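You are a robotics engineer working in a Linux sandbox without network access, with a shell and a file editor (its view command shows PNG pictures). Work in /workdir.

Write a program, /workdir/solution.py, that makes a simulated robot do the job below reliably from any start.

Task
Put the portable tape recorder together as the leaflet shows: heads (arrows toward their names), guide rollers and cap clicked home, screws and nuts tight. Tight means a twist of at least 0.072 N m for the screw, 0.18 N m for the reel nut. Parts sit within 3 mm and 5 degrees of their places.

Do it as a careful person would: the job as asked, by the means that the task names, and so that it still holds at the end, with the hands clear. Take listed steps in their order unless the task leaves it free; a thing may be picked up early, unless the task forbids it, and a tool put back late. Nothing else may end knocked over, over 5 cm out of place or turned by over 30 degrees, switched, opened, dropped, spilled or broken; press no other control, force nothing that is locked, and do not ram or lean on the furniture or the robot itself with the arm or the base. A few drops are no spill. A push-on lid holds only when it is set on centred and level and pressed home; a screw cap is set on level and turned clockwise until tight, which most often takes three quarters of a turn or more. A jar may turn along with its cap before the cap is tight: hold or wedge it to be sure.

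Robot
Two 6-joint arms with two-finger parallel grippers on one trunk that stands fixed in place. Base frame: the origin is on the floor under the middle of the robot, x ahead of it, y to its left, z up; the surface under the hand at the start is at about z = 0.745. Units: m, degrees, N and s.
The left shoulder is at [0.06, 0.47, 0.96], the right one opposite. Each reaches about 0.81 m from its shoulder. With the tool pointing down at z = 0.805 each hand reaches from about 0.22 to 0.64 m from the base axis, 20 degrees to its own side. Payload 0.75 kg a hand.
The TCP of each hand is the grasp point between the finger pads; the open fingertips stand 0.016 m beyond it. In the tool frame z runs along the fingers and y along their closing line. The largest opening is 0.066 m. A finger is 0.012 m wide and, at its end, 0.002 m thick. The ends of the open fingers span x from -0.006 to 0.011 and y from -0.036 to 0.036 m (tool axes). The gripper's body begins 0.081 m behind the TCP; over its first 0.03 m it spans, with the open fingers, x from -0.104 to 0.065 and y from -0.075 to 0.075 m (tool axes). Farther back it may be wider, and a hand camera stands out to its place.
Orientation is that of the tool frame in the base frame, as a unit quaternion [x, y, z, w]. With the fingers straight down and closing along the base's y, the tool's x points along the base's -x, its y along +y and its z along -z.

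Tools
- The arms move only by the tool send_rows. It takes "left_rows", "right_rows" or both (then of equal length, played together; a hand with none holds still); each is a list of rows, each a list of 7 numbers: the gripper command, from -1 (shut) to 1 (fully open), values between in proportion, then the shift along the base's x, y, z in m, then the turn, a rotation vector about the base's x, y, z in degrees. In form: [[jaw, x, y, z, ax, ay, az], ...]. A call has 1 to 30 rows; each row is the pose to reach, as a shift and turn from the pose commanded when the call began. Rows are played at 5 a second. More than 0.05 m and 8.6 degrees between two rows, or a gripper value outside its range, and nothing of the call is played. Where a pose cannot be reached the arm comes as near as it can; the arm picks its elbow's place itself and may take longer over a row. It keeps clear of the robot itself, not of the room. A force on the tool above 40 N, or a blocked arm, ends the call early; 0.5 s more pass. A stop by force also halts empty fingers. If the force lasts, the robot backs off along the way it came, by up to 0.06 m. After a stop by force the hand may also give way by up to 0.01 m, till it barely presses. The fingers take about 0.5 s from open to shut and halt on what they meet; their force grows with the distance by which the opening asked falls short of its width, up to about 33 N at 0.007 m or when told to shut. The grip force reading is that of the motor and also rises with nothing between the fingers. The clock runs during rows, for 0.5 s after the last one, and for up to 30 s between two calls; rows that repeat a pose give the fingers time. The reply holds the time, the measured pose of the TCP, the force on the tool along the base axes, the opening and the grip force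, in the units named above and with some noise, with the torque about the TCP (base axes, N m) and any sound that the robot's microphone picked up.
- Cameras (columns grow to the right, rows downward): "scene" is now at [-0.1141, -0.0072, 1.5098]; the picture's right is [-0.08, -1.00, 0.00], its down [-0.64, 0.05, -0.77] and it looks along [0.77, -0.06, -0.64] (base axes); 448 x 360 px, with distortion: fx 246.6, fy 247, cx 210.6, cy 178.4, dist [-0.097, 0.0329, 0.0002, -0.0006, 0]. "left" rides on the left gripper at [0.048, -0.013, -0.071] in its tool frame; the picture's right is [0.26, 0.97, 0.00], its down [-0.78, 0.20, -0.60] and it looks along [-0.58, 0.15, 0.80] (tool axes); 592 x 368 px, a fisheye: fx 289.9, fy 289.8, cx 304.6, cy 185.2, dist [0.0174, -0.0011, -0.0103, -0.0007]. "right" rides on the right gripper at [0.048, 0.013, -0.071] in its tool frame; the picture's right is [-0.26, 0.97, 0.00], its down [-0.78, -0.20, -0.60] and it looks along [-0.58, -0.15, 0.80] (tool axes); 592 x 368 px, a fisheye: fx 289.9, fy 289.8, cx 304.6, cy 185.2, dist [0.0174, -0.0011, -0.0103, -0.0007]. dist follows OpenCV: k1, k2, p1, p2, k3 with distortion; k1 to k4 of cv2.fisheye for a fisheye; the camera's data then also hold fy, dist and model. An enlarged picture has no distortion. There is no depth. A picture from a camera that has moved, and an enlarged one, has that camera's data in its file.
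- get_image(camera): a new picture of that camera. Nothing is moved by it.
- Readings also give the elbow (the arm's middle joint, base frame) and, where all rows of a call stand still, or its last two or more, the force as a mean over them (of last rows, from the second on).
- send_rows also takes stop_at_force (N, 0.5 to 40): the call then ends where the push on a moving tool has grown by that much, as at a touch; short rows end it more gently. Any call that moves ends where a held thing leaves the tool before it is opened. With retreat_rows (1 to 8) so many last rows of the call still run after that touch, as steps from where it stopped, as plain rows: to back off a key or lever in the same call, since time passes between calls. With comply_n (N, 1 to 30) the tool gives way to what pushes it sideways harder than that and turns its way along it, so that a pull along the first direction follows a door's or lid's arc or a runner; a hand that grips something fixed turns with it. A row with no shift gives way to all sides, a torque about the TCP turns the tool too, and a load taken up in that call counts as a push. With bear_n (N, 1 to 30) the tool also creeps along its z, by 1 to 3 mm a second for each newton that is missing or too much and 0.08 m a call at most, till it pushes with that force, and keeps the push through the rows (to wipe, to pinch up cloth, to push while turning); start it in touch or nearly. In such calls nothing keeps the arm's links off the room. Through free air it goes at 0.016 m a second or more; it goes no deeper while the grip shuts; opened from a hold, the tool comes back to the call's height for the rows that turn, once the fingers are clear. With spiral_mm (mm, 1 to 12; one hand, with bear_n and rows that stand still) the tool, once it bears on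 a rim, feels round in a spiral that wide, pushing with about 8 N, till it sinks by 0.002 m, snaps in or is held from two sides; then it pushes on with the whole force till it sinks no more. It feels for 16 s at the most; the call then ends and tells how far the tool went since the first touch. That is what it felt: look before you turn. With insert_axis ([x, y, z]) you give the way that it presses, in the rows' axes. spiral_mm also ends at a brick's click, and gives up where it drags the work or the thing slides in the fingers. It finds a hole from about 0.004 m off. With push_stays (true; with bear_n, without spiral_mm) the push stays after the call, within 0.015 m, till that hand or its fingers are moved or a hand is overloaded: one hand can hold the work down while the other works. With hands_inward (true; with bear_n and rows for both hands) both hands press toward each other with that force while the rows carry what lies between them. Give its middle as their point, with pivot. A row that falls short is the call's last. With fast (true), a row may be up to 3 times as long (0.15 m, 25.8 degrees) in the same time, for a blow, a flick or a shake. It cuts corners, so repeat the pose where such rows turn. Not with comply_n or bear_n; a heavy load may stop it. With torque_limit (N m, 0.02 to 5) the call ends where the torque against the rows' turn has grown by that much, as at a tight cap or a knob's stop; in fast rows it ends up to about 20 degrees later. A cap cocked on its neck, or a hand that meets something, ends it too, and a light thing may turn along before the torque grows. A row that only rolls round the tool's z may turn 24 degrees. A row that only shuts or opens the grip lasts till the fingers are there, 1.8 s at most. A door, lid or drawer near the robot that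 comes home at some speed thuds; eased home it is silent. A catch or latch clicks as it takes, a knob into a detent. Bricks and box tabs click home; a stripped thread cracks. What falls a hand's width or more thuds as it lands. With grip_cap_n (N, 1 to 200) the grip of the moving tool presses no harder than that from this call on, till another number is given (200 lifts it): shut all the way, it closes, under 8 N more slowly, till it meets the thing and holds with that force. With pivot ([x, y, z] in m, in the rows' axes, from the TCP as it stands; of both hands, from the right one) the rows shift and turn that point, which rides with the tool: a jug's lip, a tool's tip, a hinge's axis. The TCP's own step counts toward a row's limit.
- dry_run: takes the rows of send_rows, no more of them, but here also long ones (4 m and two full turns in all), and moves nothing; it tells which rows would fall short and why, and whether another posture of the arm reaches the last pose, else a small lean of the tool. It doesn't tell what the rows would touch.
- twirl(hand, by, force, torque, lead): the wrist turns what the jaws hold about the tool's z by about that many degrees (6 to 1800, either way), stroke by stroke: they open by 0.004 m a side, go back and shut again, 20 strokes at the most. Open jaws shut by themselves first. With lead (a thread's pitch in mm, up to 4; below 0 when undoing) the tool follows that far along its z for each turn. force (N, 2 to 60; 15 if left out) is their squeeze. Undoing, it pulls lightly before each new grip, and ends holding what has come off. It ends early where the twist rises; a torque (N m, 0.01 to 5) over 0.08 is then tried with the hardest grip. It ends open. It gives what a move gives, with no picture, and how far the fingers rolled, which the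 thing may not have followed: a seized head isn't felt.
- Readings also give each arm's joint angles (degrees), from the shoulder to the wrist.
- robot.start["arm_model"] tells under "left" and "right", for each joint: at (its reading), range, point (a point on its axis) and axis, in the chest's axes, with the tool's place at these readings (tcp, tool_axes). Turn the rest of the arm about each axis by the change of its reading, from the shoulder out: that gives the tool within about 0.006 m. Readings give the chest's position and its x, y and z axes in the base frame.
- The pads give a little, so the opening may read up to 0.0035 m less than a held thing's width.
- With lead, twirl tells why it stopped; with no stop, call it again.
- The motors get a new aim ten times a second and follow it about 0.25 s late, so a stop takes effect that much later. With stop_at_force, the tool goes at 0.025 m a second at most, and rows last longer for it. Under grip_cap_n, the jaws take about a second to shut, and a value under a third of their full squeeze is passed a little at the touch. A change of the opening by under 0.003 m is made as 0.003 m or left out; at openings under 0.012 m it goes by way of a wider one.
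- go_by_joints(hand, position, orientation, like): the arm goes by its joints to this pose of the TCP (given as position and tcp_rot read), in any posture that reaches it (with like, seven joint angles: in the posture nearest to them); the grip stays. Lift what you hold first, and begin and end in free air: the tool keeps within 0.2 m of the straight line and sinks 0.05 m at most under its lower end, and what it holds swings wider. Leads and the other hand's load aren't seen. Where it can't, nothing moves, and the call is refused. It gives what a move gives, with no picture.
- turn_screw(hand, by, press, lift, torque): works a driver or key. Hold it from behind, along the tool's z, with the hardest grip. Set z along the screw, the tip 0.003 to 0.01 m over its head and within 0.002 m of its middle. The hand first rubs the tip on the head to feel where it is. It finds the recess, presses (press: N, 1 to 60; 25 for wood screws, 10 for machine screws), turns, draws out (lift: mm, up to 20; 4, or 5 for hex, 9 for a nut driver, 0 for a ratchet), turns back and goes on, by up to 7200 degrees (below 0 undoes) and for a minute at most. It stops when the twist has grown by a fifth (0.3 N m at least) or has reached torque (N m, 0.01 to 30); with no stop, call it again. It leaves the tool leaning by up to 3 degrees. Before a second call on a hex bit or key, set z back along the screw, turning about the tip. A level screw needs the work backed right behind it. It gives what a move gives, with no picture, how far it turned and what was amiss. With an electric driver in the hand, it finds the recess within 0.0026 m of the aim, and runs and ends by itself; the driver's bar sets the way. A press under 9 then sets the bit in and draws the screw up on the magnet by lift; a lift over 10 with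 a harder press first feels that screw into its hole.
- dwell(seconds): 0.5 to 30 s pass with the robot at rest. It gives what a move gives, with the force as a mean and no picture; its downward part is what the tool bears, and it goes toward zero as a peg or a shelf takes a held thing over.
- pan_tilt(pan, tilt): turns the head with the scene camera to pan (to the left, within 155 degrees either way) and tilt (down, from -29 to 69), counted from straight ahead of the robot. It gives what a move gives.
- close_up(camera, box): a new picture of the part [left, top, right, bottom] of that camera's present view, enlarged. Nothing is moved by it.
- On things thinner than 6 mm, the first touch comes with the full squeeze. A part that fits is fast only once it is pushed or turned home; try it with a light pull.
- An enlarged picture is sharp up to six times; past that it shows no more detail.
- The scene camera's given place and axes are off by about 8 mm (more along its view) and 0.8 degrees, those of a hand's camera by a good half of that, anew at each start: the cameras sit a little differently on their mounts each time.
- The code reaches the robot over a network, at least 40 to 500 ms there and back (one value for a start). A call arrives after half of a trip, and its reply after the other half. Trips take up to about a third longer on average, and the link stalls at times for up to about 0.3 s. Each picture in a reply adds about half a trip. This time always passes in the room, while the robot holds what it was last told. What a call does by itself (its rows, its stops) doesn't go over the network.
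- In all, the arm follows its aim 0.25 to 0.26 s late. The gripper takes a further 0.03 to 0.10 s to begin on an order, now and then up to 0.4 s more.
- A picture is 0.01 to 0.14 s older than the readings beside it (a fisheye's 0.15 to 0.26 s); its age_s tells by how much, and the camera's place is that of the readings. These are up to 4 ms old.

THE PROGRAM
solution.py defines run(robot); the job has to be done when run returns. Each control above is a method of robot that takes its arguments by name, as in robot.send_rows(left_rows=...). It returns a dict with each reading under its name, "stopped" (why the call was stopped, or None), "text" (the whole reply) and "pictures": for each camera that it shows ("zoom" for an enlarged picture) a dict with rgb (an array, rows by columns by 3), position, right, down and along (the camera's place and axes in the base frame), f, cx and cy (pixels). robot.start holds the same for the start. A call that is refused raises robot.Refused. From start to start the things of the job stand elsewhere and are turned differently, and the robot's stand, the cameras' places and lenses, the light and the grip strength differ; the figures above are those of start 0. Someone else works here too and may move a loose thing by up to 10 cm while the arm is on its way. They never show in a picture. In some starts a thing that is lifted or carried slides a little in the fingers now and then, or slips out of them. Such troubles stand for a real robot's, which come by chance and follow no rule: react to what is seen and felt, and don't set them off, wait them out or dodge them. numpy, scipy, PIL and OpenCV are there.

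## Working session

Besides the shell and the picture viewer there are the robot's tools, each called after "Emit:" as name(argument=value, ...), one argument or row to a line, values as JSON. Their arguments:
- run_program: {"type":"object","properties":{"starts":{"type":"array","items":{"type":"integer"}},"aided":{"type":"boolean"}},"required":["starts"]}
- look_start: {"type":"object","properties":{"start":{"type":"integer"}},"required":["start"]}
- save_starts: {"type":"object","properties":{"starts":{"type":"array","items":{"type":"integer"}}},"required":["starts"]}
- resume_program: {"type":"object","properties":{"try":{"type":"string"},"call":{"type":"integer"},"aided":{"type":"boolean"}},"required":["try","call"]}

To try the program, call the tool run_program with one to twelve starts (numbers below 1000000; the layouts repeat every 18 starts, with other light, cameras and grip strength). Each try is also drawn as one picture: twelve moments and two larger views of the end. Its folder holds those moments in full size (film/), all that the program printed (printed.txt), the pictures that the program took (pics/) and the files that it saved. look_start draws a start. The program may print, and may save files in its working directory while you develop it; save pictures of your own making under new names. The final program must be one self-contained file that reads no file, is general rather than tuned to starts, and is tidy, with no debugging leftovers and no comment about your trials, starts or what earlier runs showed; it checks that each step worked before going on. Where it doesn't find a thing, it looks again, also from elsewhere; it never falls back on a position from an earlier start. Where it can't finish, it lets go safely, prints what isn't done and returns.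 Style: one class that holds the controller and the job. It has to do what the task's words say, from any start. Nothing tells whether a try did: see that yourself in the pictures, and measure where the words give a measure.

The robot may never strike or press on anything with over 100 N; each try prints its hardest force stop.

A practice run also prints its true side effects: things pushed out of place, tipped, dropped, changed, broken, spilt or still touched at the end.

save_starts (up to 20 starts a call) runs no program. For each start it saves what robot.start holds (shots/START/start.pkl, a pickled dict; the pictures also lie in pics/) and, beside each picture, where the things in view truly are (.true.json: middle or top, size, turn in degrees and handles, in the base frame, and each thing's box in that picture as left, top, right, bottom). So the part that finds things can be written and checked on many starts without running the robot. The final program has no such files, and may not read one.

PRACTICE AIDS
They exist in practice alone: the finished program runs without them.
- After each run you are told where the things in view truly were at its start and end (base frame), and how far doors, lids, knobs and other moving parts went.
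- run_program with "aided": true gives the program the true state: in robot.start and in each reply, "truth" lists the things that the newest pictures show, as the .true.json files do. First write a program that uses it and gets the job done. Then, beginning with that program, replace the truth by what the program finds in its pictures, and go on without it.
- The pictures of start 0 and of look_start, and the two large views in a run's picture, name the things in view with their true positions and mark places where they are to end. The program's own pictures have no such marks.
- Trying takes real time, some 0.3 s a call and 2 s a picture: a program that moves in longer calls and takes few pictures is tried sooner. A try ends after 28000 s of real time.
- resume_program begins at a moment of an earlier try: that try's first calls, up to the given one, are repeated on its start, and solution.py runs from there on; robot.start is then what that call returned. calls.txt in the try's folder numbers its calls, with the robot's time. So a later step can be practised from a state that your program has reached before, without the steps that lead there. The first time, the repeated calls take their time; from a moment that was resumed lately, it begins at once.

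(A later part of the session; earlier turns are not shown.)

```bash
cd /workdir/dev; cat src/c_vision.py
```

```text
# ---------------------------------------------------------------- fitting shapes to edges
# A view is a pinhole picture with the camera's pose, and with screens: shapes in the world that hide things from it.

def make_view(picture, pose, screens=()):
    return SimpleNamespace(rgb=picture["rgb"], f=picture["f"], centre=np.array([picture["cx"], picture["cy"]]),
                           size=np.array(picture["rgb"].shape[1::-1]), pose=pose, screens=list(screens), maps={})


def camera_pose(picture):
    u, _, v = np.linalg.svd(np.array([picture["right"], picture["down"], picture["along"]], float).T)
    return frame(u @ v, picture["position"])


def project(view, points):
    """Pixels of points in the camera's frame."""
    return points[..., :2] / np.maximum(points[..., 2:], 1e-3) * view.f + view.centre


def pixels(view, points):
    """Pixels of points in the world."""
    return project(view, carry(inv(view.pose), points))


def ground(view, pixel, height):
    """Where the rays through pixels meet a level plane."""
    flat = (np.asarray(pixel, float) - view.centre) / view.f
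    ray = np.concatenate([flat, np.ones_like(flat[..., :1])], -1) @ view.pose[:3, :3].T
    return view.pose[:3, 3] + ray * (height - view.pose[2, 3]) / np.minimum(ray[..., 2:], -1e-3)


def hidden(points, eye, shape):
    gone, rays = np.zeros(len(points), bool), points - eye
    length = np.linalg.norm(rays, axis=1)
    for body in lumps(shape):
        middle = body.points.mean(0)
        miss = (middle - eye) @ (middle - eye) - (rays @ (middle - eye) / length) ** 2
        near = np.flatnonzero(~gone & (miss < ((body.points - middle) ** 2).sum(1).max()))
        if len(near):
            rate = rays[near] @ body.planes[:, :3].T
            share = -(body.planes[:, 3] + 1.5e-4 + body.planes[:, :3] @ eye) / np.where(abs(rate) < 1e-12, 1e-12, rate)
            gone[near] = np.where(rate < 0, share, 0).max(1) < np.where(rate >= 0, share, 1).min(1).clip(max=1)
    return gone


def outline(view, shape, pose, step=5, most=500):
    """Evenly spaced points on a shape's visible edges and their directions, in the shape's frame."""
    edges, local = np.vstack([each.edges for each in shape]), inv(view.pose) @ pose
    eye = inv(local)[:3, 3]
    first, second = (((eye - edges[:, :3]) * edges[:, i:i + 3]).sum(1) > 0 for i in (6, 9))
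    edges = edges[np.where(edges[:, 12] > 0, first | second, first != second)]
    run = edges[:, 3:6] - edges[:, :3]
    cuts = np.ceil(np.linalg.norm(run, axis=1) / (4 * MM)).astype(int).clip(1)
    edge = np.repeat(np.arange(len(edges)), cuts)
    run = (run / cuts[:, None])[edge]
    start = edges[edge, :3] + run * (np.arange(len(edge)) - np.repeat(np.cumsum(cuts) - cuts, cuts))[:, None]
    ends = carry(local, start), carry(local, start + run)
    a, b = (project(view, end) for end in ends)
    shown = (np.minimum(ends[0][:, 2], ends[1][:, 2]) > 0.015) & (abs(a + b - view.size) < view.size + 40).all(1)
    length = np.linalg.norm(b - a, axis=1) * shown
    total = np.cumsum(length)
    if length.sum() < step:
        return np.zeros((0, 3)), np.zeros((0, 3))
    step = max(step, total[-1] / most)
    marks = np.arange(step / 2, total[-1], step)
    at = np.searchsorted(total, marks)
    points = start[at] + run[at] * (1 - (total[at] - marks) / length[at])[:, None]
    seen = (abs(2 * project(view, carry(local, points)) - view.size) < view.size - 8).all(1)
    seen[seen] = ~hidden(points[seen], eye, shape)
    seen[seen] = ~hidden(carry(pose, points[seen]), view.pose[:3, 3], view.screens)
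    return points[seen], unit(run[at][seen])


def tones(view):
    if "tones" not in view.maps:
        view.maps["tones"] = cv2.GaussianBlur(np.sqrt(view.rgb.astype(np.float32) + 6) * 12, (0, 0), 0.8)
    return view.maps["tones"]


def across(view, local, points, directions):
    """The pixels of edge points and the edges' normals in the picture."""
    spots = project(view, carry(local, points))
    along = unit(project(view, carry(local, points + 1e-4 * directions)) - spots)
    return spots, np.c_[-along[:, 1], along[:, 0]]


def slopes(view, local, points, normals):
    """How far (px) each point moves along its normal for a step of the shape."""
    seen = carry(local, points)
    gain = np.c_[normals, -(normals * seen[:, :2]).sum(1) / seen[:, 2]] * (view.f / seen[:, 2:]) @ local[:3, :3]
    return np.c_[gain, np.cross(points, gain)]


def probe(view, spots, normals, reach):
    """The strongest edges along each normal: their offsets (px) and strengths (0 to 1)."""
    steps, along, profiles = np.arange(-reach - 2, reach + 3, dtype=np.float32), normals[:, ::-1] * (1, -1), []
    for aside in (-2, 0, 2):
        grid = ((spots + aside * along)[:, None] + steps[:, None] * normals[:, None]).astype(np.float32)
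        profiles.append(cv2.remap(tones(view), grid, None, cv2.INTER_LINEAR, borderMode=cv2.BORDER_REPLICATE))
    mean = sum(profiles) / 3
    rise = np.sqrt(((mean[:, 2:] - mean[:, :-2]) ** 2).mean(2)) / 2
    skew = np.sqrt(((profiles[2] - profiles[0])[:, 2:-2] ** 2).mean(2)) / 4
    before, here, after = rise[:, :-2], rise[:, 1:-1], rise[:, 2:]
    offsets = steps[2:-2] + (0.5 * (before - after) / np.minimum(before - 2 * here + after, -1e-6)).clip(-1, 1)
    strength = np.maximum(here - 1.5 * skew - 0.4, 0) * ((here > before) & (here >= after))
    best = np.argsort(-strength, 1)[:, :6]
    return np.take_along_axis(offsets, best, 1), np.take_along_axis(strength / (strength + 2), best, 1)


def refine(view, shape, pose, prior, trust, reaches):
    """Pulls a shape's edges onto the picture's. Its score is the share of them that the picture bears out."""
    for reach in reaches:
        points, directions = outline(view, shape, pose, 4)
        if len(points) < 8:
            return SimpleNamespace(pose=pose, score=0.0, information=np.zeros((6, 6)), points=0)
        local = inv(view.pose) @ pose
        spots, normals = across(view, local, points, directions)
        offsets, strength = probe(view, spots, normals, reach)
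        gain, step, home = slopes(view, local, points, normals), np.zeros(6), apart(pose, prior)
        rows = np.arange(len(points))
        for blur in np.geomspace(reach * 0.6, max(reach * 0.15, 0.8), 7):
            miss = offsets - (gain @ step)[:, None]
            likely = strength * np.exp(-0.5 * (miss / blur) ** 2)
            best = likely.argmax(1)
            weight = likely[rows, best] / (likely[rows, best] + 0.15) / max(blur, 1.5) ** 2 / 2
            information = gain.T @ (gain * weight[:, None])
            step = step + np.linalg.solve(information + trust, gain.T @ (weight * miss[rows, best]) + trust @ (home - step))
        pose = nudged(pose, step)
    support = np.minimum(strength / 0.4, 1) * np.exp(-0.5 * ((offsets - (gain @ step)[:, None]) / 1.3) ** 2)
    return SimpleNamespace(pose=pose, score=support.max(1).mean(), information=information, points=len(points))


def edge_distances(view):
    """For eight directions, each half-size pixel's distance (px) from the nearest edge of that direction."""
    if "distances" not in view.maps:
        small = cv2.resize(tones(view), None, fx=0.5, fy=0.5, interpolation=cv2.INTER_AREA)
        gx, gy = cv2.Sobel(small, cv2.CV_32F, 1, 0), cv2.Sobel(small, cv2.CV_32F, 0, 1)
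        channel = (gx * gx + gy * gy).argmax(2)[..., None]
        gx, gy = (np.take_along_axis(g, channel, 2)[..., 0] for g in (gx, gy))
        edges = cv2.Canny((gx * 4).astype(np.int16), (gy * 4).astype(np.int16), 45, 90, L2gradient=True) > 0
        sector = np.arctan2(gy, gx) * 8 / np.pi
        view.maps["distances"] = 2 * np.stack([
            cv2.distanceTransform(np.uint8(~edges | (abs(wrapped(sector - k, 8)) > 0.9)), cv2.DIST_L2, 3).clip(max=999)
            for k in range(8)])
    return view.maps["distances"]


def seek(view, shape, pose, covariance, keep):
    """A few likely poses around a guess, by a random search that matches the directions of edges."""
    points, directions = outline(view, shape, pose, 4, 160)
    if len(points) < 8:
        return []
    local, distances, chance = inv(view.pose) @ pose, edge_distances(view), np.random.default_rng(0)
    spots, normals = across(view, local, points, directions)
    sector = np.round(np.arctan2(normals[:, 1], normals[:, 0]) * 8 / np.pi).astype(int) % 8
    root = np.linalg.cholesky(covariance + 1e-14 * np.eye(6))
    gain = np.vstack([slopes(view, local, points, np.tile(axis, (len(points), 1))) @ root for axis in np.eye(2)])
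    sway, modes = np.linalg.eigh(gain.T @ gain / len(points))
    root, sway = root @ modes, np.sqrt(np.maximum(sway, 1e-9))

    def misfit(draws, cap):
        steps = draws @ root.T
        axes = local[:3, :3] @ Rotation.from_rotvec(steps[:, 3:]).as_matrix()
        moved = points.astype(np.float32) @ axes.transpose(0, 2, 1).astype(np.float32)
        cell = ((project(view, moved + carry(local, steps[:, None, :3])) + 0.5) / 2).astype(np.int32)
        inside = cell.clip(0, (distances.shape[2] - 1, distances.shape[1] - 1))
        miss = np.minimum(distances[sector, inside[..., 1], inside[..., 0]] / cap, 1)
        return np.where((cell == inside).all(2), miss, 0.8).mean(1) + 0.004 * (draws ** 2).sum(1)

    cap = np.clip(sway.max() / 2, 3, max(0.3 * np.sqrt(spots.var(0).sum()), 4))
    draws = chance.standard_normal((1000 * keep, 6)) * np.where(sway > 0.7 * cap, 1.3, 0.4)
    for count in (24, 10, keep):
        best = []
        for draw in draws[np.argsort(misfit(draws, cap))[:400]]:
            if len(best) < count and all(np.linalg.norm((draw - other) * sway) > 0.7 * cap for other in best):
                best.append(draw)
        jog = chance.standard_normal((60 * len(best), 6)) * np.minimum(0.3 * cap / sway, 0.7)
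        jog[::60] = 0
        draws, cap = np.repeat(best, 60, 0) + jog, max(0.6 * cap, 3)
    return [nudged(pose, root @ draw) for draw in best]


def fit(view, shape, guess, covariance, keep=4):
    """The pose of a shape near a guess whose uncertainty is given in the shape's own frame."""
    trust = np.linalg.inv(covariance + 1e-12 * np.eye(6))
    starts = [guess] + (seek(view, shape, guess, covariance, keep) if keep else [])
    trials = [refine(view, shape, start, guess, trust, (9, 4)) for start in starts]
    steps = [apart(guess, trial.pose) for trial in trials]
    best = np.argmax([trial.score - 0.004 * step @ trust @ step for trial, step in zip(trials, steps)])
    return refine(view, shape, trials[best].pose, guess, trust, (4, 3))


# ---------------------------------------------------------------- finding things by their colours

def sigmoid(x):
    return 0.5 + 0.5 * np.tanh(x / 2)


def tints(view):
    """Each pixel's lightness, redness and blueness, on a log scale."""
    logs = np.log(cv2.GaussianBlur(view.rgb.astype(np.float32), (0, 0), 1) + 6)
    return np.dstack([logs.mean(2), logs[..., 0] - logs[..., 1], logs[..., 2] - logs[..., 1]])


def mat_tint(view):
    """The tint of the green mat, which all other colours are measured against."""
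    tint = tints(view)[::4, ::4].reshape(-1, 3)
    green = tint[(tint[:, 1] < -0.02) & (tint[:, 2] < 0.08) & (tint[:, 1] + tint[:, 2] < -0.15) & (tint[:, 0] > 3.7)]
    return np.median(green if len(green) else tint, 0)


def add_paints(view, mat):
    """Gives the view a map (0 to 1) of how well each pixel agrees with each paint."""
    tint = tints(view) - mat.astype(np.float32)
    bare = np.float32((np.hypot(tint[..., 1], tint[..., 2]) < 0.07) & (abs(tint[..., 0]) < 0.6))[..., None]
    small = cv2.resize(np.dstack([tint * bare, bare]), None, fx=1 / 8, fy=1 / 8, interpolation=cv2.INTER_AREA)
    around = cv2.resize(cv2.GaussianBlur(small, (0, 0), 6), tuple(view.size))
    light, red, blue = np.moveaxis(tint - around[..., :3] / (around[..., 3:] + 0.03), 2, 0)
    green = np.exp(-(np.hypot(red, blue) / 0.08) ** 2)
    grey = np.exp(-(np.hypot(red - 0.15, blue - 0.17) / 0.22) ** 4) * (1 - green)
    dim, bright = sigmoid((-0.3 - light) / 0.12), sigmoid((light - 0.3) / 0.1)
    yellow = sigmoid((red - blue - 0.3) / 0.06) * sigmoid((-blue - 0.4 * red + 0.05) / 0.06)
    paints = {
        "mat": green, "gap": np.maximum(green, 0.5), "white": grey * bright, "deck": grey * (1 - dim),
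        "dark": np.maximum(grey * (0.45 + 0.55 * dim) * (1 - 0.7 * bright), 0.6 * dim * green),
        "steel": np.maximum(grey, 0.3 * green), "silver": np.maximum(grey * (1 - 0.7 * dim), 0.4 * green),
        "gold": np.maximum(yellow, 0.4 * grey * bright), "red": sigmoid((red - 0.45) / 0.07) * (1 - yellow),
        "blue": sigmoid((blue - red - 0.45) / 0.08)}
    covered = np.zeros(green.shape, np.uint8)
    for body in lumps(view.screens):
        cv2.fillConvexPoly(covered, cv2.convexHull(np.int32(pixels(view, body.points).clip(-9999, 9999))), 1)
    view.paints = {name: np.where(covered, 0.45, paint).astype(np.float32) for name, paint in paints.items()}
    view.light = light


def stencils(view, shape, pose, corner, zoom, size):
    """The masks of a shape's paints in a patch of the picture, and of the bare mat around it."""
    local, names, labels = inv(view.pose) @ pose, ["mat"], np.zeros((size, size), np.uint8)
    eye = inv(local)[:3, 3]
    bodies = sorted(lumps(shape), key=lambda body: -np.linalg.norm(body.points.mean(0) - eye))
    patches = [each for each in shape if each.facing is not None and each.facing @ (eye - each.points[0]) > 0]
    on_top = [body for body in bodies if patches and body.points[:, 2].min() >= patches[0].points[0, 2] - 1e-6]
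    for each in bodies + patches + on_top:
        if each.paint:
            names += [each.paint] * (each.paint not in names)
            spots = np.int32((project(view, carry(local, each.points)) - corner) * zoom * 16)
            cv2.fillPoly(labels, [cv2.convexHull(spots) if each.facing is None else spots], names.index(each.paint), shift=4)
    masks = {name: labels == i for i, name in enumerate(names)}
    masks["mat"] &= cv2.dilate(labels, cv2.getStructuringElement(cv2.MORPH_ELLIPSE, (7, 7))) > 0
    weights = {name: mask.sum() ** 0.7 for name, mask in masks.items() if mask.any()}
    total = sum(weights.values())
    return {name: np.float32(masks[name] * (weight / total / masks[name].sum())) for name, weight in weights.items()}


def match(view, thing, poses, reach):
    """Slides each of some poses with one middle over the level within reach (m): the best colour score and pose of each."""
    middle = carry(poses[0], thing.middle)
    depth = carry(inv(view.pose), middle)[2]
    zoom = min(18 * depth / (view.f * thing.radius) * max(1, thing.radius / 0.04) ** 0.5, 1)
    half = int(1.35 * thing.radius * view.f / depth * zoom) + 5
    slide = int(np.ceil(reach * view.f / depth * zoom))
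    corner, side = pixels(view, middle) - half / zoom, 2 * (half + slide) + 1
    warp = np.c_[zoom * np.eye(2), slide - zoom * corner]
    patches, found = {}, []
    for pose in poses:
        score = 0
        for name, stencil in stencils(view, thing.shape, pose, corner, zoom, 2 * half + 1).items():
            if name not in patches:
                patches[name] = cv2.warpAffine(view.paints[name], warp, (side, side), borderValue=0.3)
            score = score + cv2.matchTemplate(patches[name], stencil, cv2.TM_CCORR)
        _, best, _, at = cv2.minMaxLoc(np.float32(np.atleast_2d(score)))
        there = ground(view, pixels(view, middle) + (np.array(at) - slide) / zoom, middle[2])
        found.append((best, frame(origin=there - middle) @ pose))
    return found


def find(view, thing, place, reach, doubt, keep=0):
    """The best account of a thing resting within reach of a place, whichever way it lies; doubt is in mm and degrees."""
    found = []
    for rest in thing.rests:
        round_view = thing.period < 90 and abs(rest[2, 2]) > 0.9
        yaws = [0] if round_view else np.arange(0, 360 if thing.period < 90 else thing.period, 15 if thing.radius < 0.07 else 6)
        odd = 0.06 * (rest is not thing.rests[0] and abs(rest[2, 2] - thing.rests[0][2, 2]) > 0.1)
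        found += [(score - odd, odd, pose) for score, pose in match(view, thing, frame(origin=place) @ turn("z", yaws) @ rest, reach)]
    found.sort(key=lambda each: -each[0])
    results = []
    for score, odd, pose in found[:5]:
        if score > found[0][0] - 0.08:
            middle = frame(origin=carry(pose, thing.middle))
            result = fit(view, thing.shape, pose, seen_from(inv(pose) @ middle, spread(*doubt)), keep)
            result.colour = match(view, thing, [result.pose], 0)[0][0] - odd
            results.append(result)
    return max(results, key=lambda result: result.colour + 0.6 * result.score)


def candidates(view, thing, height, allowed, count):
    """Places on a level where a blob of a thing's size and main paint stands out."""
    paint = view.paints[max(lumps(thing.shape), key=lambda body: bool(body.paint) * np.ptp(body.points, axis=0).sum()).paint
                        if thing is not RECORDER else "deck"]
    size = thing.scale * MM * view.f / np.linalg.norm(ground(view, view.size / 2, height) - view.pose[:3, 3])
    zoom = min(6 / size, 1)
    small = cv2.resize(paint * allowed, None, fx=zoom, fy=zoom, interpolation=cv2.INTER_AREA)
    whole = cv2.resize(paint, None, fx=zoom, fy=zoom, interpolation=cv2.INTER_AREA)
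    contrast = cv2.GaussianBlur(small, (0, 0), 0.5 * size * zoom) - cv2.GaussianBlur(whole, (0, 0), 1.3 * size * zoom)
    places = []
    for _ in range(count):
        _, peak, _, at = cv2.minMaxLoc(contrast)
        if peak > 0.03:
            cv2.circle(contrast, at, int(1.5 * size * zoom), 0, -1)
            places.append(np.r_[ground(view, (np.array(at) + 0.5) / zoom, height + thing.rests[0][2, 3] + 5 * MM)[:2], height])
    return places


def silhouette(view, shape, pose, margin=2):
    mask = np.zeros(view.size[::-1], np.uint8)
    for body in lumps(shape):
        cv2.fillConvexPoly(mask, cv2.convexHull(np.int32(pixels(view, carry(pose, body.points)))), 1)
    return cv2.dilate(mask, np.ones((2 * margin + 1,) * 2, np.uint8)) > 0


def stitch(tiles, f=1200):
    """One picture from enlargements that a resting camera took."""
    corners = np.array([(np.array([(0, 0), tile["rgb"].shape[1::-1]]) - (tile["cx"], tile["cy"])) * f / tile["f"] for tile in tiles])
    low, size = corners[:, 0].min(0), np.ptp(corners, axis=(0, 1)).astype(int)
    total = np.zeros((size[1], size[0], 4), np.float32)
    for tile, corner in zip(tiles, corners[:, 0]):
        weight = np.minimum.outer(*(np.minimum(np.arange(n), np.arange(n)[::-1]) for n in tile["rgb"].shape[:2]))
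        weight = weight.clip(0.01, 20)[..., None]
        layer = np.dstack([tile["rgb"] * weight, weight]).astype(np.float32)
        total += cv2.warpAffine(layer, np.c_[np.eye(2) * f / tile["f"], corner - low], tuple(size))
    return dict(tiles[0], rgb=np.uint8(total[..., :3] / total[..., 3:].clip(1e-6)), f=f, cx=-low[0], cy=-low[1])


def table_mask(view):
    """The pixels of the table top, with what lies on it."""
    bare = cv2.morphologyEx(np.uint8((view.paints["mat"] > 0.5) & (view.light > -0.6)), cv2.MORPH_OPEN, np.ones((9, 9), np.uint8))
    _, labels, stats, _ = cv2.connectedComponentsWithStats(bare)
    areas = stats[1:, cv2.CC_STAT_AREA]
    large = np.isin(labels, 1 + np.flatnonzero(areas > 0.1 * areas.max()))
    return cv2.fillConvexPoly(np.zeros_like(bare), cv2.convexHull(cv2.findNonZero(np.uint8(large))), 1) > 0


def find_recorder(view):
    places = candidates(view, RECORDER, TABLE, table_mask(view), 3)
    found = [find(view, RECORDER, place, 0.12, (8, 2), 4) for place in places]
    return max(found, key=lambda result: result.colour + result.score, default=None)


def find_things(view, wanted, height, allowed):
    """The likeliest poses for a list of kinds' names, large things first, with no two in the same place."""
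    things, allowed, taken = {**KINDS, **CLUTTER}, allowed.copy(), []
    for large in (True, False):
        options = []
        for name in sorted(set(wanted)):
            thing = things[name]
            if (thing.radius > 0.025) == large:
                for place in candidates(view, thing, height, allowed, wanted.count(name) + (3 if large else 6)):
                    result = find(view, thing, place, 0.8 * thing.radius, (2, (0.7, 0.7, 6)))
                    options.append((result.colour + 0.4 * result.score, name, result))
        for merit, name, result in sorted(options, key=lambda option: -option[0]):
            mask = silhouette(view, things[name].shape, result.pose)
            missing = wanted.count(name) > sum(other == name for other, _ in taken)
            if missing and merit > 0.68 and mask.any() and allowed[mask].mean() > 0.6:
                taken.append((name, result))
                allowed &= ~mask
    return taken, allowed
```

```bash
cd /workdir/dev; cat src/d_plan.py
```

```text
# ---------------------------------------------------------------- choosing grasps
# A relief is a map of the heights of everything on the table, in cells of a millimetre.

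MAP_CORNER, MAP_SIZE = np.array([0.1, -0.75]), (850, 1500)
LEANS = np.arange(-140, 141, 5)
PAD_MIDDLE, PAD_HALF, FINGERTIP = 2.9, 5, 16


def cells(points):
    return ((points[..., :2] - MAP_CORNER) / MM).astype(np.int32).clip(0, np.array(MAP_SIZE) - 1)


def heights_at(relief, points):
    cell = cells(points)
    return relief[cell[..., 0], cell[..., 1]]


def reliefs_of(floor, shape):
    """The relief with its things grown by 1, 4 and 12 mm."""
    relief = floor.copy()
    for body in sorted(lumps(shape), key=lambda body: body.points[:, 2].max()):
        cv2.fillConvexPoly(relief, cv2.convexHull(cells(body.points)[:, ::-1].copy()), float(body.points[:, 2].max()))
    return [cv2.dilate(relief, cv2.getStructuringElement(cv2.MORPH_ELLIPSE, (2 * grown + 1,) * 2)) for grown in (1, 4, 12)]


def headroom(relief, poses, points):
    """For each pose, how far (mm) the lowest of some points that ride with it stays above a relief."""
    spots = np.float32(points) @ np.float32(poses[:, :3, :3]).transpose(0, 2, 1) + np.float32(poses[:, None, :3, 3])
    return (spots[..., 2] - heights_at(relief, spots)).min(1) / MM


def tools_for(holds, leans, room):
    """Tool poses that take holds with the middle of the pads, or nearer their lower corner where room (mm) is short."""
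    tools = holds @ leaning(0, leans)
    sine, cosine = tools[..., 2, 0], np.maximum(-tools[..., 2, 2], 0.3)
    inset = np.minimum(PAD_HALF, 0.5 * room / np.maximum(abs(sine), 1e-3))
    x, z = PAD_MIDDLE - np.sign(sine) * (PAD_HALF - inset), FINGERTIP - (room - inset * abs(sine)) / cosine
    tools[..., :3, 3] -= (x[..., None] * tools[..., :3, 0] + z[..., None] * tools[..., :3, 2]) * MM
    return tools


def rise_for(tools, relief, gap):
    """How far (mm) tool poses must be raised for the fingertips to clear a relief."""
    return np.maximum(-headroom(relief, tools, hand_points(gap)[0]), 0)


def tool_costs(hand, tools, reliefs, gap, give=1):
    """How bad tool poses are for an arm, if they may be raised by `give` mm over what stands around; infinite if unfit."""
    flat = tools.reshape(-1, 4, 4)
    costs = ramp(180 - tilt_of(flat), 5, 61) + np.where(abs(flat[:, 2, 1]) < 0.25, 0, np.inf)
    able = np.isfinite(costs)
    costs[able] += strain(hand, flat[able])
    able = np.isfinite(costs)
    flat, body = flat[able], hand_points(gap)[1]
    needed, wished = (rise_for(flat, relief, gap) for relief in reliefs[:2])
    costs[able] += (np.where(needed > give, np.inf, 0.15 * needed) + 0.1 * wished.clip(max=8)
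                    + ramp(-headroom(reliefs[1], flat, body) - wished.clip(max=give), -15, -3)
                    + 0.5 * (headroom(reliefs[2], flat, body) < 3))
    return costs.reshape(tools.shape[:-2])


def copies(part, pose):
    """The poses that are the same as one, for a part that is symmetric about its axis."""
    return pose @ turn("z", np.arange(0, 360, part.period if abs(pose[2, 2]) > 0.9 else 360))


def grasp_costs(part, poses, reliefs, give=1):
    """Costs by pose, hand, hold and lean."""
    tools = tools_for((poses[:, None] @ part.holds)[:, :, None], LEANS, part.room)
    return np.stack([tool_costs(hand, tools, reliefs, part.width + 9, give) for hand in HANDS], 1)


def footprint(part):
    """Points all through a part."""
    points = []
    for body in lumps(part.shape):
        points += [np.linspace(body.points.mean(0), corner, 2 + int(part.radius / 0.008)) for corner in body.points]
    return np.unique((np.vstack(points) / 0.004).round() * 0.004, axis=0)


def parking_poses(part, reliefs, bare):
    """Ways to put a part down on bare spots of the table."""
    space = cv2.distanceTransform(np.uint8(bare & (reliefs[0] < TABLE + MM)), cv2.DIST_L2, 3)[::10, ::10]
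    spots = np.stack(np.indices(space.shape), -1) * 10 * MM + MAP_CORNER
    poses = []
    for anchor in ((0.34, 0), (0.42, 0), (0.38, 0.14), (0.38, -0.14), (0.42, 0.3), (0.42, -0.3)):
        merit = np.minimum(space * MM, part.radius + 0.03) - 0.25 * np.linalg.norm(spots - anchor, axis=-1)
        spot = frame(origin=(*spots[np.unravel_index(merit.argmax(), merit.shape)], TABLE))
        poses += [spot @ turn("z", np.arange(0, 360, 15)) @ rest for rest in part.rests]
    blocked = np.float32(cv2.dilate(np.uint8(~bare), np.ones((13, 13), np.uint8)) | (reliefs[2] > TABLE + MM)) * 2
    return [each[headroom(blocked, each, footprint(part)) > 0] for each in poses]


def first_leg(part, pose, goals, goal_costs, reliefs, bare, barred=()):
    """The first move on the cheapest way from a resting pose to one of the goals, if need be over spots on the table."""
    starts = copies(part, pose)
    give = max(2 * pose[2, 3] / MM + 2 * (pose[:3, :3] @ part.middle)[2] / MM - 2 * TABLE / MM, 0) * 0.5 - 1
    give = min(give, 9)
    start_costs = grasp_costs(part, starts, reliefs, give)
    for hand, lean in barred:
        start_costs[:, HANDS.index(hand), :, abs(LEANS - lean) < 8] += 3
    ends, end_costs = goals, goal_costs
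    if (start_costs.min(0) + goal_costs.min(0)).min() > 3:
        groups = [each for each in parking_poses(part, reliefs, bare) if len(each)]
        spots = np.concatenate(groups or [np.zeros((0, 4, 4))])
        costs = grasp_costs(part, spots, reliefs)
        leaving = np.concatenate([np.broadcast_to(block.min(0), block.shape) if part.period < 90 and abs(each[0, 2, 2]) > 0.9
                                  else block for each, block in zip(groups, np.split(costs, np.cumsum([len(g) for g in groups])))]
                                 or [costs])
        ends = np.concatenate([goals, spots])
        for _ in range(3):
            onward = (leaving + end_costs.min(0)).min((1, 2, 3)) + 2.5
            end_costs = np.concatenate([goal_costs, costs + onward[:, None, None, None]])
    totals = start_costs.min(0) + end_costs.min(0)
    hand, hold, lean = np.unravel_index(totals.argmin(), totals.shape)
    start, end = (each[:, hand, hold, lean].argmin() for each in (start_costs, end_costs))
    rise = rise_for(tools_for(starts[start] @ part.holds[hold], LEANS[[lean]], part.room), reliefs[1], part.width + 9)[0]
    return SimpleNamespace(cost=totals.min(), rise=min(rise, give), hand=HANDS[hand], hold=part.holds[hold], lean=LEANS[lean],
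                           start=starts[start], end=ends[end], last=end < len(goals))
```

```bash
cd /workdir/dev; cat src/e_robot.py
```

```text
# ---------------------------------------------------------------- the robot

LAG = np.radians([[-0.2, -1.6, -0.55, -0.12, -0.3, -0.12], [0.2, -0.5, -0.1, 0.12, -0.05, 0.12]])
PLAY = np.radians([0.4, 1.0, 0.5, 0.3, 0.25, 0.25])
STIFFNESS = np.array([100, 255, 180, 60, 110, 15])
TIP = shift(z=15)
LEAN_BACK = {"left": frame(origin=(0.2, 0.68, 1)) @ leaning(55, 0), "right": frame(origin=(0.2, -0.68, 1)) @ leaning(-55, 0)}
OFFSETS, MOUNT = {"left": slice(0, 6), "right": slice(12, 18)}, {"left": slice(6, 12), "right": slice(18, 24)}
FLEX, PLACE = slice(24, 30), slice(30, 36)
FLEX_SPREAD = spread(0.7, 0.3)


class Mishap(Exception):
    """A step did not work out; the job looks again and tries anew."""


def line(start, end, millimetres, degrees=7.5):
    """Evenly spaced poses from one pose (left out) to another."""
    step = apart(start, end)
    count = int(max(np.linalg.norm(step[:3]) / MM / millimetres, np.degrees(np.linalg.norm(step[3:])) / degrees)) + 1
    return [nudged(start, step * (i + 1) / count) for i in range(count)]


def jacobian(hand, joints):
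    """The tool's shift and turn, in the base's axes, for a turn of each joint."""
    tool, moved = tool_at(hand, joints), tool_at(hand, joints + 1e-5 * np.eye(6))
    return np.c_[moved[:, :3, 3] - tool[:3, 3], rotvec(moved[:, :3, :3] @ tool[:3, :3].T)].T / 1e-5


class Assembler:
    """The controller and the job."""

    def __init__(self, robot):
        self.robot, self.reply = robot, robot.start
        self.arms = {hand: SimpleNamespace(aim=self.joints(hand), lag=LAG.copy(), rising=np.ones(6, bool), jaw=1.0, parked=False,
                                           mount=inv(self.read_pose(hand)) @ camera_pose(robot.start["pictures"][hand]))
                     for hand in HANDS}
        self.errors, self.doubt = np.zeros(36), np.zeros((36, 36))
        for hand in HANDS:
            self.doubt[OFFSETS[hand], OFFSETS[hand]] = np.diag(np.radians([0.5, 0.5, 0.5, 1.5, 1.5, 3.5]) ** 2)
            self.doubt[MOUNT[hand], MOUNT[hand]] = spread((3.5, 3.5, 6), 0.6)
        self.surveyed, self.looked_from = None, np.eye(4)
        self.things, self.held = [], None
        self.floor, self.bare = np.full(MAP_SIZE, TABLE, np.float32), np.ones(MAP_SIZE, bool)

    # ---- where the hands and the recorder are

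    def read_pose(self, hand):
        return frame(Rotation.from_quat(self.reply[hand + "_tcp_rot"]).as_matrix(), self.reply[hand + "_position"])

    def joints(self, hand):
        """The motors' angles, made finer than their readings with the help of the tool's pose."""
        mirror = -1 if hand == "left" else 1
        angles = np.radians(self.reply[hand + "_joint angles"])[[0, 1, 3, 4, 5, 6]] * (mirror, 1, 1, mirror, 1, mirror)
        tool, pose = tool_at(hand, angles), self.read_pose(hand)
        miss = np.r_[pose[:3, 3] - tool[:3, 3], rotvec(pose[:3, :3] @ tool[:3, :3].T)]
        weights = np.array([5, 5, 5, 0.8, 0.8, 0.8])
        gain = jacobian(hand, angles) * weights[:, None]
        return angles + np.linalg.solve(gain.T @ gain + np.eye(6), gain.T @ (miss * weights))

    def gap(self, hand):
        return self.reply[hand + "_width"] / MM

    def tool(self, hand, errors=None, joints=None):
        """Where the tool truly is, as far as the pictures have told."""
        errors = self.errors if errors is None else errors
        joints = self.joints(hand) if joints is None else joints
        return nudged(tool_at(hand, joints + errors[OFFSETS[hand]]), errors[FLEX])

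    def mount(self, hand, errors=None):
        return nudged(self.arms[hand].mount, (self.errors if errors is None else errors)[MOUNT[hand]])

    def recorder(self, errors=None):
        return nudged(self.surveyed, (self.errors if errors is None else errors)[PLACE])

    def scenery(self, *without):
        """The shapes of the recorder and of the things that lie about or are fitted, in the world."""
        return placed(lumps(RECORDER.shape), self.recorder()) + [
            body for thing in self.things if not any(thing is other for other in without)
            for body in placed(lumps(thing.kind.shape), self.pose_of(thing))]

    def pose_of(self, thing):
        return self.recorder() @ thing.pose if thing.seat else thing.pose

    def reliefs(self, *without):
        return reliefs_of(self.floor, self.scenery(*without))

    # ---- moving

    def send(self, hand, aims, gaps=None, **options):
        """Plays joint aims as rows; tells why the robot stopped early, if it did."""
        arm = self.arms[hand]
        jaws = [arm.jaw] * len(aims) if gaps is None else np.clip(np.array(gaps) / 33 - 1, -1, 1)
        for first in range(0, len(aims), 30):
            base, poses = tool_at(hand, arm.aim), tool_at(hand, np.array(aims[first:first + 30]))
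            turns = np.degrees(rotvec(poses[:, :3, :3] @ base[:3, :3].T))
            rows = np.c_[jaws[first:first + 30], poses[:, :3, 3] - base[:3, 3], turns]
            self.reply = self.robot.send_rows(**{hand + "_rows": rows.tolist()}, **options)
            arm.aim, arm.jaw, arm.parked = aims[first:first + 30][-1], rows[-1, 0], False
            if self.reply["stopped"]:
                arm.aim = self.joints(hand)
                return self.reply["stopped"]
        return None

    def follow(self, hand, tools, gaps=None, pushes=None, **options):
        """Takes the tool through true poses, allowing for the joints' sag and friction, and pushing down (N) if asked."""
        arm, before, aims = self.arms[hand], self.joints(hand), []
        wanted = joints_for(hand, np.array(tools) @ inv(nudged(np.eye(4), self.errors[FLEX]))) - self.errors[OFFSETS[hand]]
        for i, joints in enumerate(wanted):
            moves = abs(joints - before) > np.radians(0.12)
            arm.rising, before = np.where(moves, joints > before, arm.rising), np.where(moves, joints, before)
            aims.append(joints + np.where(arm.rising, arm.lag[1], arm.lag[0]))
            if pushes is not None:
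                aims[-1] -= jacobian(hand, joints)[2] * pushes[i] / STIFFNESS
        poses, steps = tool_at(hand, np.array([arm.aim] + aims)), []
        for i in range(len(aims)):
            count = len(line(poses[i], poses[i + 1], 48, 8.4))
            steps += [(i, (k + 1) / count) for k in range(count)]
        ends = [arm.aim] + aims
        return self.send(hand, [ends[i] + share * (ends[i + 1] - ends[i]) for i, share in steps],
                         None if gaps is None else [np.broadcast_to(gaps, len(aims))[i] for i, _ in steps], **options)

    def glide(self, hand, tools, gaps=None):
        """Follows poses through free air."""
        stopped = self.follow(hand, tools, gaps)
        if stopped:
            raise Mishap(stopped)
        self.learn_lag(hand)

    def learn_lag(self, hand):
        """Notes how far the joints rest behind their aims. Only the shoulder's lag is learnt for each direction apart."""
        arm = self.arms[hand]
        change = arm.aim - self.joints(hand) - np.where(arm.rising, arm.lag[1], arm.lag[0])
        arm.lag += change
        arm.lag[int(not arm.rising[1]), 1] -= change[1]

    def nudge(self, hand, goal):
        """A small, slow step toward a pose. The large joints turn back only for a good reason; the wrist makes up for them."""
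        arm, tool = self.arms[hand], self.tool(hand)
        gain, tip = jacobian(hand, self.joints(hand)), (tool @ TIP)[:3, 3]
        gain[:3] += np.cross(gain[3:].T, tip - tool[:3, 3]).T
        miss = np.r_[(goal @ TIP)[:3, 3] - tip, rotvec(goal[:3, :3] @ tool[:3, :3].T)]
        weights, large, options = np.array([1000, 1000, 800, 50, 50, 30]), np.arange(6) < 3, []
        for flips in np.ndindex(2, 2, 2, 1, 1, 1):
            rising = arm.rising ^ np.bool_(flips)
            found = lsq_linear(np.vstack([gain * weights[:, None], 40 * np.eye(6)]), np.r_[miss * weights, np.zeros(6)],
                               (np.where(large & rising, 0, -1), np.where(large & ~rising, 0, 1)), "bvls")
            options.append((found.cost + 0.3 * sum(flips), found.x))
        step = 0.9 * min(options, key=lambda option: option[0])[1]
        back = (abs(step) > np.radians(0.03)) & ((step > 0) != arm.rising)
        arm.rising = arm.rising ^ back
        step += 0.7 * back * np.sign(step) * PLAY
        stopped = self.send(hand, [arm.aim + step])
        if stopped:
            raise Mishap(stopped)

    def settle(self, hand, goal, within, pace=12, gap=None):
        """Brings the fingertips down to a pose, to within so many millimetres if friction allows."""
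        for _ in range(2):
            step = apart(self.tool(hand), goal)
            if np.linalg.norm(step[:3]) > 4.5 * MM or np.linalg.norm(step[3:]) > np.radians(1.5) or gap:
                above = shift(z=1.5) @ goal
                detour = [shift(z=5) @ above] if self.tool(hand)[2, 3] < above[2, 3] + MM else []
                self.glide(hand, line(self.tool(hand), (detour + [above])[0], pace) + [above] * len(detour), gap)
            gap = None
            for _ in range(6):
                miss = ((self.tool(hand) - goal) @ TIP)[:3, 3] / MM
                if np.hypot(*miss[:2]) < within and abs(miss[2]) < 1.5 * within:
                    self.learn_lag(hand)
                    return
                self.nudge(hand, goal)
            self.learn_lag(hand)

    def travel(self, hand, goal, gap=None):
        """Up, across and down to a pose, clear of everything on the way."""
        self.park(HANDS[hand == "left"])
        here = self.tool(hand)
        first, last = joints_for(hand, here), joints_for(hand, goal)
        count = int(max(np.linalg.norm(goal[:3, 3] - here[:3, 3]) / 0.04, np.degrees(np.linalg.norm(last - first)) / 9)) + 2
        shares = np.linspace(0, 1, count + 1)
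        shares = 0.5 * shares + 0.25 * (1 - np.cos(np.pi * shares))
        path = tool_at(hand, first + shares[:, None] * (last - first))
        path[:, :3, 3] = here[:3, 3] + shares[:, None] * (goal[:3, 3] - here[:3, 3])
        points = np.vstack(hand_points(50) + ((carry(self.held.pose, footprint(self.held.kind)),) if self.held else ()))
        fine = np.array([pose for a, b in zip(path, path[1:]) for pose in line(a, b, 10)])
        rise = (22 - headroom(self.reliefs(self.held)[2], fine, points)) * MM
        height = np.where(rise > 0, fine[:, 2, 3] + rise, 0).max()
        path[:, 2, 3] = np.maximum(path[:, 2, 3], height)
        self.glide(hand, line(here, path[0], 25) + list(path[1:]) + line(path[-1], goal, 20), gap)

    def park(self, hand):
        """Takes an arm out of the other's way and out of the head camera's view."""
        arm, goal = self.arms[hand], LEAN_BACK[hand]
        if not arm.parked:
            here = self.tool(hand)
            if here[2, 3] < 0.95:
                self.follow(hand, line(here, frame(origin=(0, 0, 0.96 - here[2, 3])) @ here, 35))
            self.reply = self.robot.go_by_joints(hand=hand, position=goal[:3, 3].tolist(),
                                                 orientation=Rotation.from_matrix(goal[:3, :3]).as_quat().tolist())
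            arm.aim, arm.lag, arm.parked = joints_for(hand, goal), LAG.copy(), True

    def grip(self, hand, gap, **options):
        return self.send(hand, [self.arms[hand].aim], [gap], **options)

    # ---- looking with a hand's camera

    def look(self, hand, box=(140, 0, 470, 330)):
        """A view from a resting hand. What the arm's flex was elsewhere is forgotten as it moves on."""
        self.send(hand, [self.arms[hand].aim])
        picture = self.robot.close_up(camera=hand, box=list(box))["pictures"]["zoom"]
        step, self.looked_from = apart(self.looked_from, self.tool(hand)), self.tool(hand)
        kept = np.exp(-np.linalg.norm(step[:3]) / 0.12 - np.linalg.norm(step[3:]) / 0.7)
        self.errors[FLEX] *= kept
        self.doubt[FLEX] *= kept
        self.doubt[:, FLEX] *= kept
        self.doubt[FLEX, FLEX] += (1 - kept ** 2) * FLEX_SPREAD
        view = make_view(picture, np.eye(4))
        view.hand = hand
        return self.restated(view)

    def restated(self, view, *without):
        """The view with the camera's pose as now believed, and with all that can hide things from it but those given."""
        tool = self.tool(view.hand)
        view.pose = tool @ self.mount(view.hand)
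        view.screens = placed(fingers_shape(self.gap(view.hand), 75, 1), tool)
        for thing in self.things:
            if not any(thing is other for other in without):
                if thing is self.held:
                    view.screens += placed(lumps(thing.kind.shape), tool @ thing.pose)
                elif thing.seat:
                    view.screens += placed(lumps(thing.kind.shape), self.pose_of(thing))
        return view

    def observe(self, view, shape, predict, least):
        """Corrects the errors' estimate by where a shape, predicted from them in the camera's frame, shows in a view."""
        guess = predict(self.errors)
        gain = np.array([apart(guess, predict(self.errors + step)) for step in 1e-5 * np.eye(36)]).T / 1e-5
        covariance = gain @ self.doubt @ gain.T + spread(0.15, 0.08)
        found = fit(view, shape, view.pose @ guess, covariance, 8 * (np.trace(covariance[3:, 3:]) > np.radians(0.75) ** 2))
        if found.score < 0.7:
            found = fit(view, shape, view.pose @ guess, 2 * covariance, 8)
        if found.score < least:
            return False
        spreads = self.doubt @ gain.T
        self.errors = self.errors + spreads @ np.linalg.solve(covariance, apart(view.pose @ guess, found.pose))
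        self.doubt = self.doubt - spreads @ np.linalg.solve(np.eye(6) + found.information @ covariance, found.information) @ spreads.T
        return True

    def sight_recorder(self, view):
        hand, joints = view.hand, self.joints(view.hand)
        return self.observe(self.restated(view), RECORDER.shape, lambda errors: inv(
            self.tool(hand, errors, joints) @ self.mount(hand, errors)) @ self.recorder(errors), 0.4)

    def sight_fingers(self, view):
        """The black fingers show best in a picture whose bright parts are flattened."""
        dark = make_view(dict(rgb=np.minimum(view.rgb, np.uint8(np.percentile(view.rgb, 60) * 0.6)), f=view.f,
                              cx=view.centre[0], cy=view.centre[1]), view.pose)
        return self.observe(dark, fingers_shape(self.gap(view.hand)), lambda errors: inv(self.mount(view.hand, errors)), 0.8)

    def calibrate(self, hand):
        """Learns the camera's mount from the fingers, and the joints' offsets from the recorder seen in several postures."""
        reliefs, deck = self.reliefs(), self.recorder()
        middle = deck[:3, 3] + (-0.04, 0.05 if hand == "left" else -0.05, 0)
        outward = np.degrees(np.arctan2(*(middle - SHOULDER[hand])[1::-1]))
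        for side, lean in ((0, -30), (35, 25), (-35, -40)):
            options = np.array([frame(origin=middle) @ leaning(outward + side + 180 * (lean < 0) + veer, np.sign(lean) * tilt)
                                @ turn("y", -20) @ shift(z=-back) @ turn("y", 20)
                                for veer in (0, -15, 15) for tilt in abs(lean) + np.array([0, 10, 20]) for back in (110, 150, 190)])
            self.travel(hand, options[(tool_costs(hand, options, reliefs, 66).clip(max=99)
                                       + 0.02 * np.arange(len(options))).argmin()], 66)
            view = self.look(hand, (120, 0, 488, 368))
            self.sight_fingers(view)
            self.sight_recorder(view)

    # ---- taking and placing

    def sight_resting(self, view, thing, reach):
        """Finds a loose thing in a hand's view, near where it was last seen."""
        part, before = thing.kind, thing.pose
        self.restated(view, thing)
        middle = carry(before, part.middle)
        if reach:
            add_paints(view, mat_tint(view))
            found = find(view, part, np.r_[middle[:2], thing.level], reach, ((2, 2, 1.5), (1, 1, 6)), 0)
            if part.radius > 0.05:
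                found = fit(view, part.shape, before, seen_from(inv(before) @ frame(origin=middle), spread((5, 5, 1.5), (1, 1, 4))), 6)
        else:
            found = fit(view, part.shape, before, seen_from(inv(before) @ frame(origin=middle), spread((1, 1, 0.8), (1, 1, 2))), 0)
        if found.score < 0.4:
            raise Mishap(f"the {thing.name} is not where it was")
        alike = copies(part, found.pose)
        thing.pose = alike[np.einsum("kij,ij->k", alike[:, :3, :3], before[:3, :3]).argmax()]
        return np.degrees(np.linalg.norm(apart(before, thing.pose)[3:])) < 25

    def take(self, thing, leg):
        """Grips a resting thing as planned, after two looks from ever nearer; False if it lies otherwise than thought."""
        hand, part = leg.hand, thing.kind
        thing.pose = leg.start

        def grasp(back=0, up=0):
            return shift(z=up + leg.rise) @ tools_for(thing.pose @ leg.hold, leg.lean, part.room) @ shift(z=-back)

        wide = min(part.width + 9, 66)
        self.travel(hand, grasp(40, 20), min(part.width + 30, 66))
        if not self.sight_resting(self.look(hand), thing, 0.02):
            return False
        self.settle(hand, grasp(10, 12), 1.5, gap=wide)
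        self.sight_resting(self.look(hand, (185, 40, 425, 280)), thing, 0)
        self.settle(hand, grasp(4, 8), 0.6)
        self.settle(hand, grasp(), 0.6, 4)
        self.grip(hand, 0)
        thing.pose, self.held = inv(self.tool(hand)) @ thing.pose, thing
        thing.pose[1, 3] -= (thing.pose @ leg.hold)[1, 3]
        self.check_grip(hand)
        self.glide(hand, line(self.tool(hand), shift(z=15) @ self.tool(hand), 6))
        return True

    def check_grip(self, hand):
        if abs(self.gap(hand) - self.held.kind.width + 2) > 4.5:
            raise Mishap(f"the {self.held.name} is not between the fingers")

    def sight_held(self, view, loose):
        """Measures how the held thing sits between the fingers."""
        thing, tool = self.held, self.tool(view.hand)
        self.check_grip(view.hand)
        self.restated(view, thing)
        doubt = spread((1.5, 0.4, 1.5), (2, 4, 2)) if loose else spread((0.6, 0.3, 0.6), (1, 1.5, 1))
        found = fit(view, thing.kind.shape, tool @ thing.pose, seen_from(inv(thing.pose) @ shift(z=12), doubt), 3)
        if found.score > 0.3:
            thing.pose = inv(tool) @ found.pose

    def offer(self, hand, seat, goal):
        """Holds the part in line with its seat (its pose there in the recorder's frame), just clear of the pin or hole."""
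        thing = self.held
        clear = seat.mouth - seat.pose[2, 3] / MM - thing.kind.lead

        def tool(height):
            return shift(z=height) @ self.recorder() @ goal @ inv(thing.pose)

        self.travel(hand, tool(clear + 20))
        for loose, height, within in ((True, 6, 1), (False, 2.5, 0.35)):
            view = self.look(hand)
            self.sight_held(view, loose)
            self.sight_recorder(view)
            self.settle(hand, tool(clear + height), within, 6)
        return tool, clear

    def height_above(self, hand, goal):
        """How far (mm) the held part is above its pose in the recorder's frame."""
        return (self.tool(hand) @ self.held.pose)[2, 3] / MM - (self.recorder() @ goal)[2, 3] / MM

    def release(self, hand, up=25):
        """Opens a little, then draws the hand straight up."""
        thing, tool = self.held, self.tool(hand)
        self.grip(hand, min(thing.kind.width + 9, 66))
        thing.pose, self.held = tool @ thing.pose, None
        self.glide(hand, line(self.tool(hand), shift(z=up) @ tool, 8))

    def put_down(self, hand, pose):
        thing = self.held
        self.travel(hand, shift(z=20) @ pose @ inv(thing.pose))
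        self.sight_held(self.look(hand), True)
        goal = pose @ inv(thing.pose)
        self.settle(hand, shift(z=6) @ goal, 2)
        self.follow(hand, line(self.tool(hand), shift(z=-1.5) @ goal, 3))
        self.release(hand)
        thing.pose, thing.level = pose, TABLE

    def seat_costs(self, part, seat, reliefs):
        """The poses in which a part may go onto its seat, in the recorder's frame, and their costs by grasp."""
        yaws = np.arange(0, 360, 10 if seat.name != "head cover" else 360)
        goals = seat.pose @ turn("z", yaws)
        costs = grasp_costs(part, self.recorder() @ shift(z=6 * (seat.task == "screw")) @ goals, reliefs)
        if seat.task == "screw":
            costs = np.max([np.roll(costs, back, 0) for back in range(6)], 0)
        elif part.period == 360:
            costs += abs(wrapped(yaws))[:, None, None, None] / 120
        return goals, costs

    def fetch(self, seat):
        """Takes a part for a seat in a grasp that suits it, handing it over or turning it on the table if need be."""
        for _ in range(8):
            options = []
            for thing in self.things:
                if thing.name == seat.name and not thing.seat:
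                    reliefs = self.reliefs(thing)
                    goals, costs = self.seat_costs(thing.kind, seat, reliefs)
                    options.append((first_leg(thing.kind, thing.pose, self.recorder() @ goals, costs, reliefs, self.bare), thing))
            leg, thing = min(options, key=lambda option: option[0].cost)
            if not np.isfinite(leg.cost):
                raise Mishap(f"there is no way to bring the {seat.name} to its place")
            if self.take(thing, leg):
                if leg.last:
                    return leg.hand, inv(self.recorder()) @ leg.end
                self.put_down(leg.hand, leg.end)
        raise Mishap(f"the {seat.name} could not be brought into a fit grasp")
```

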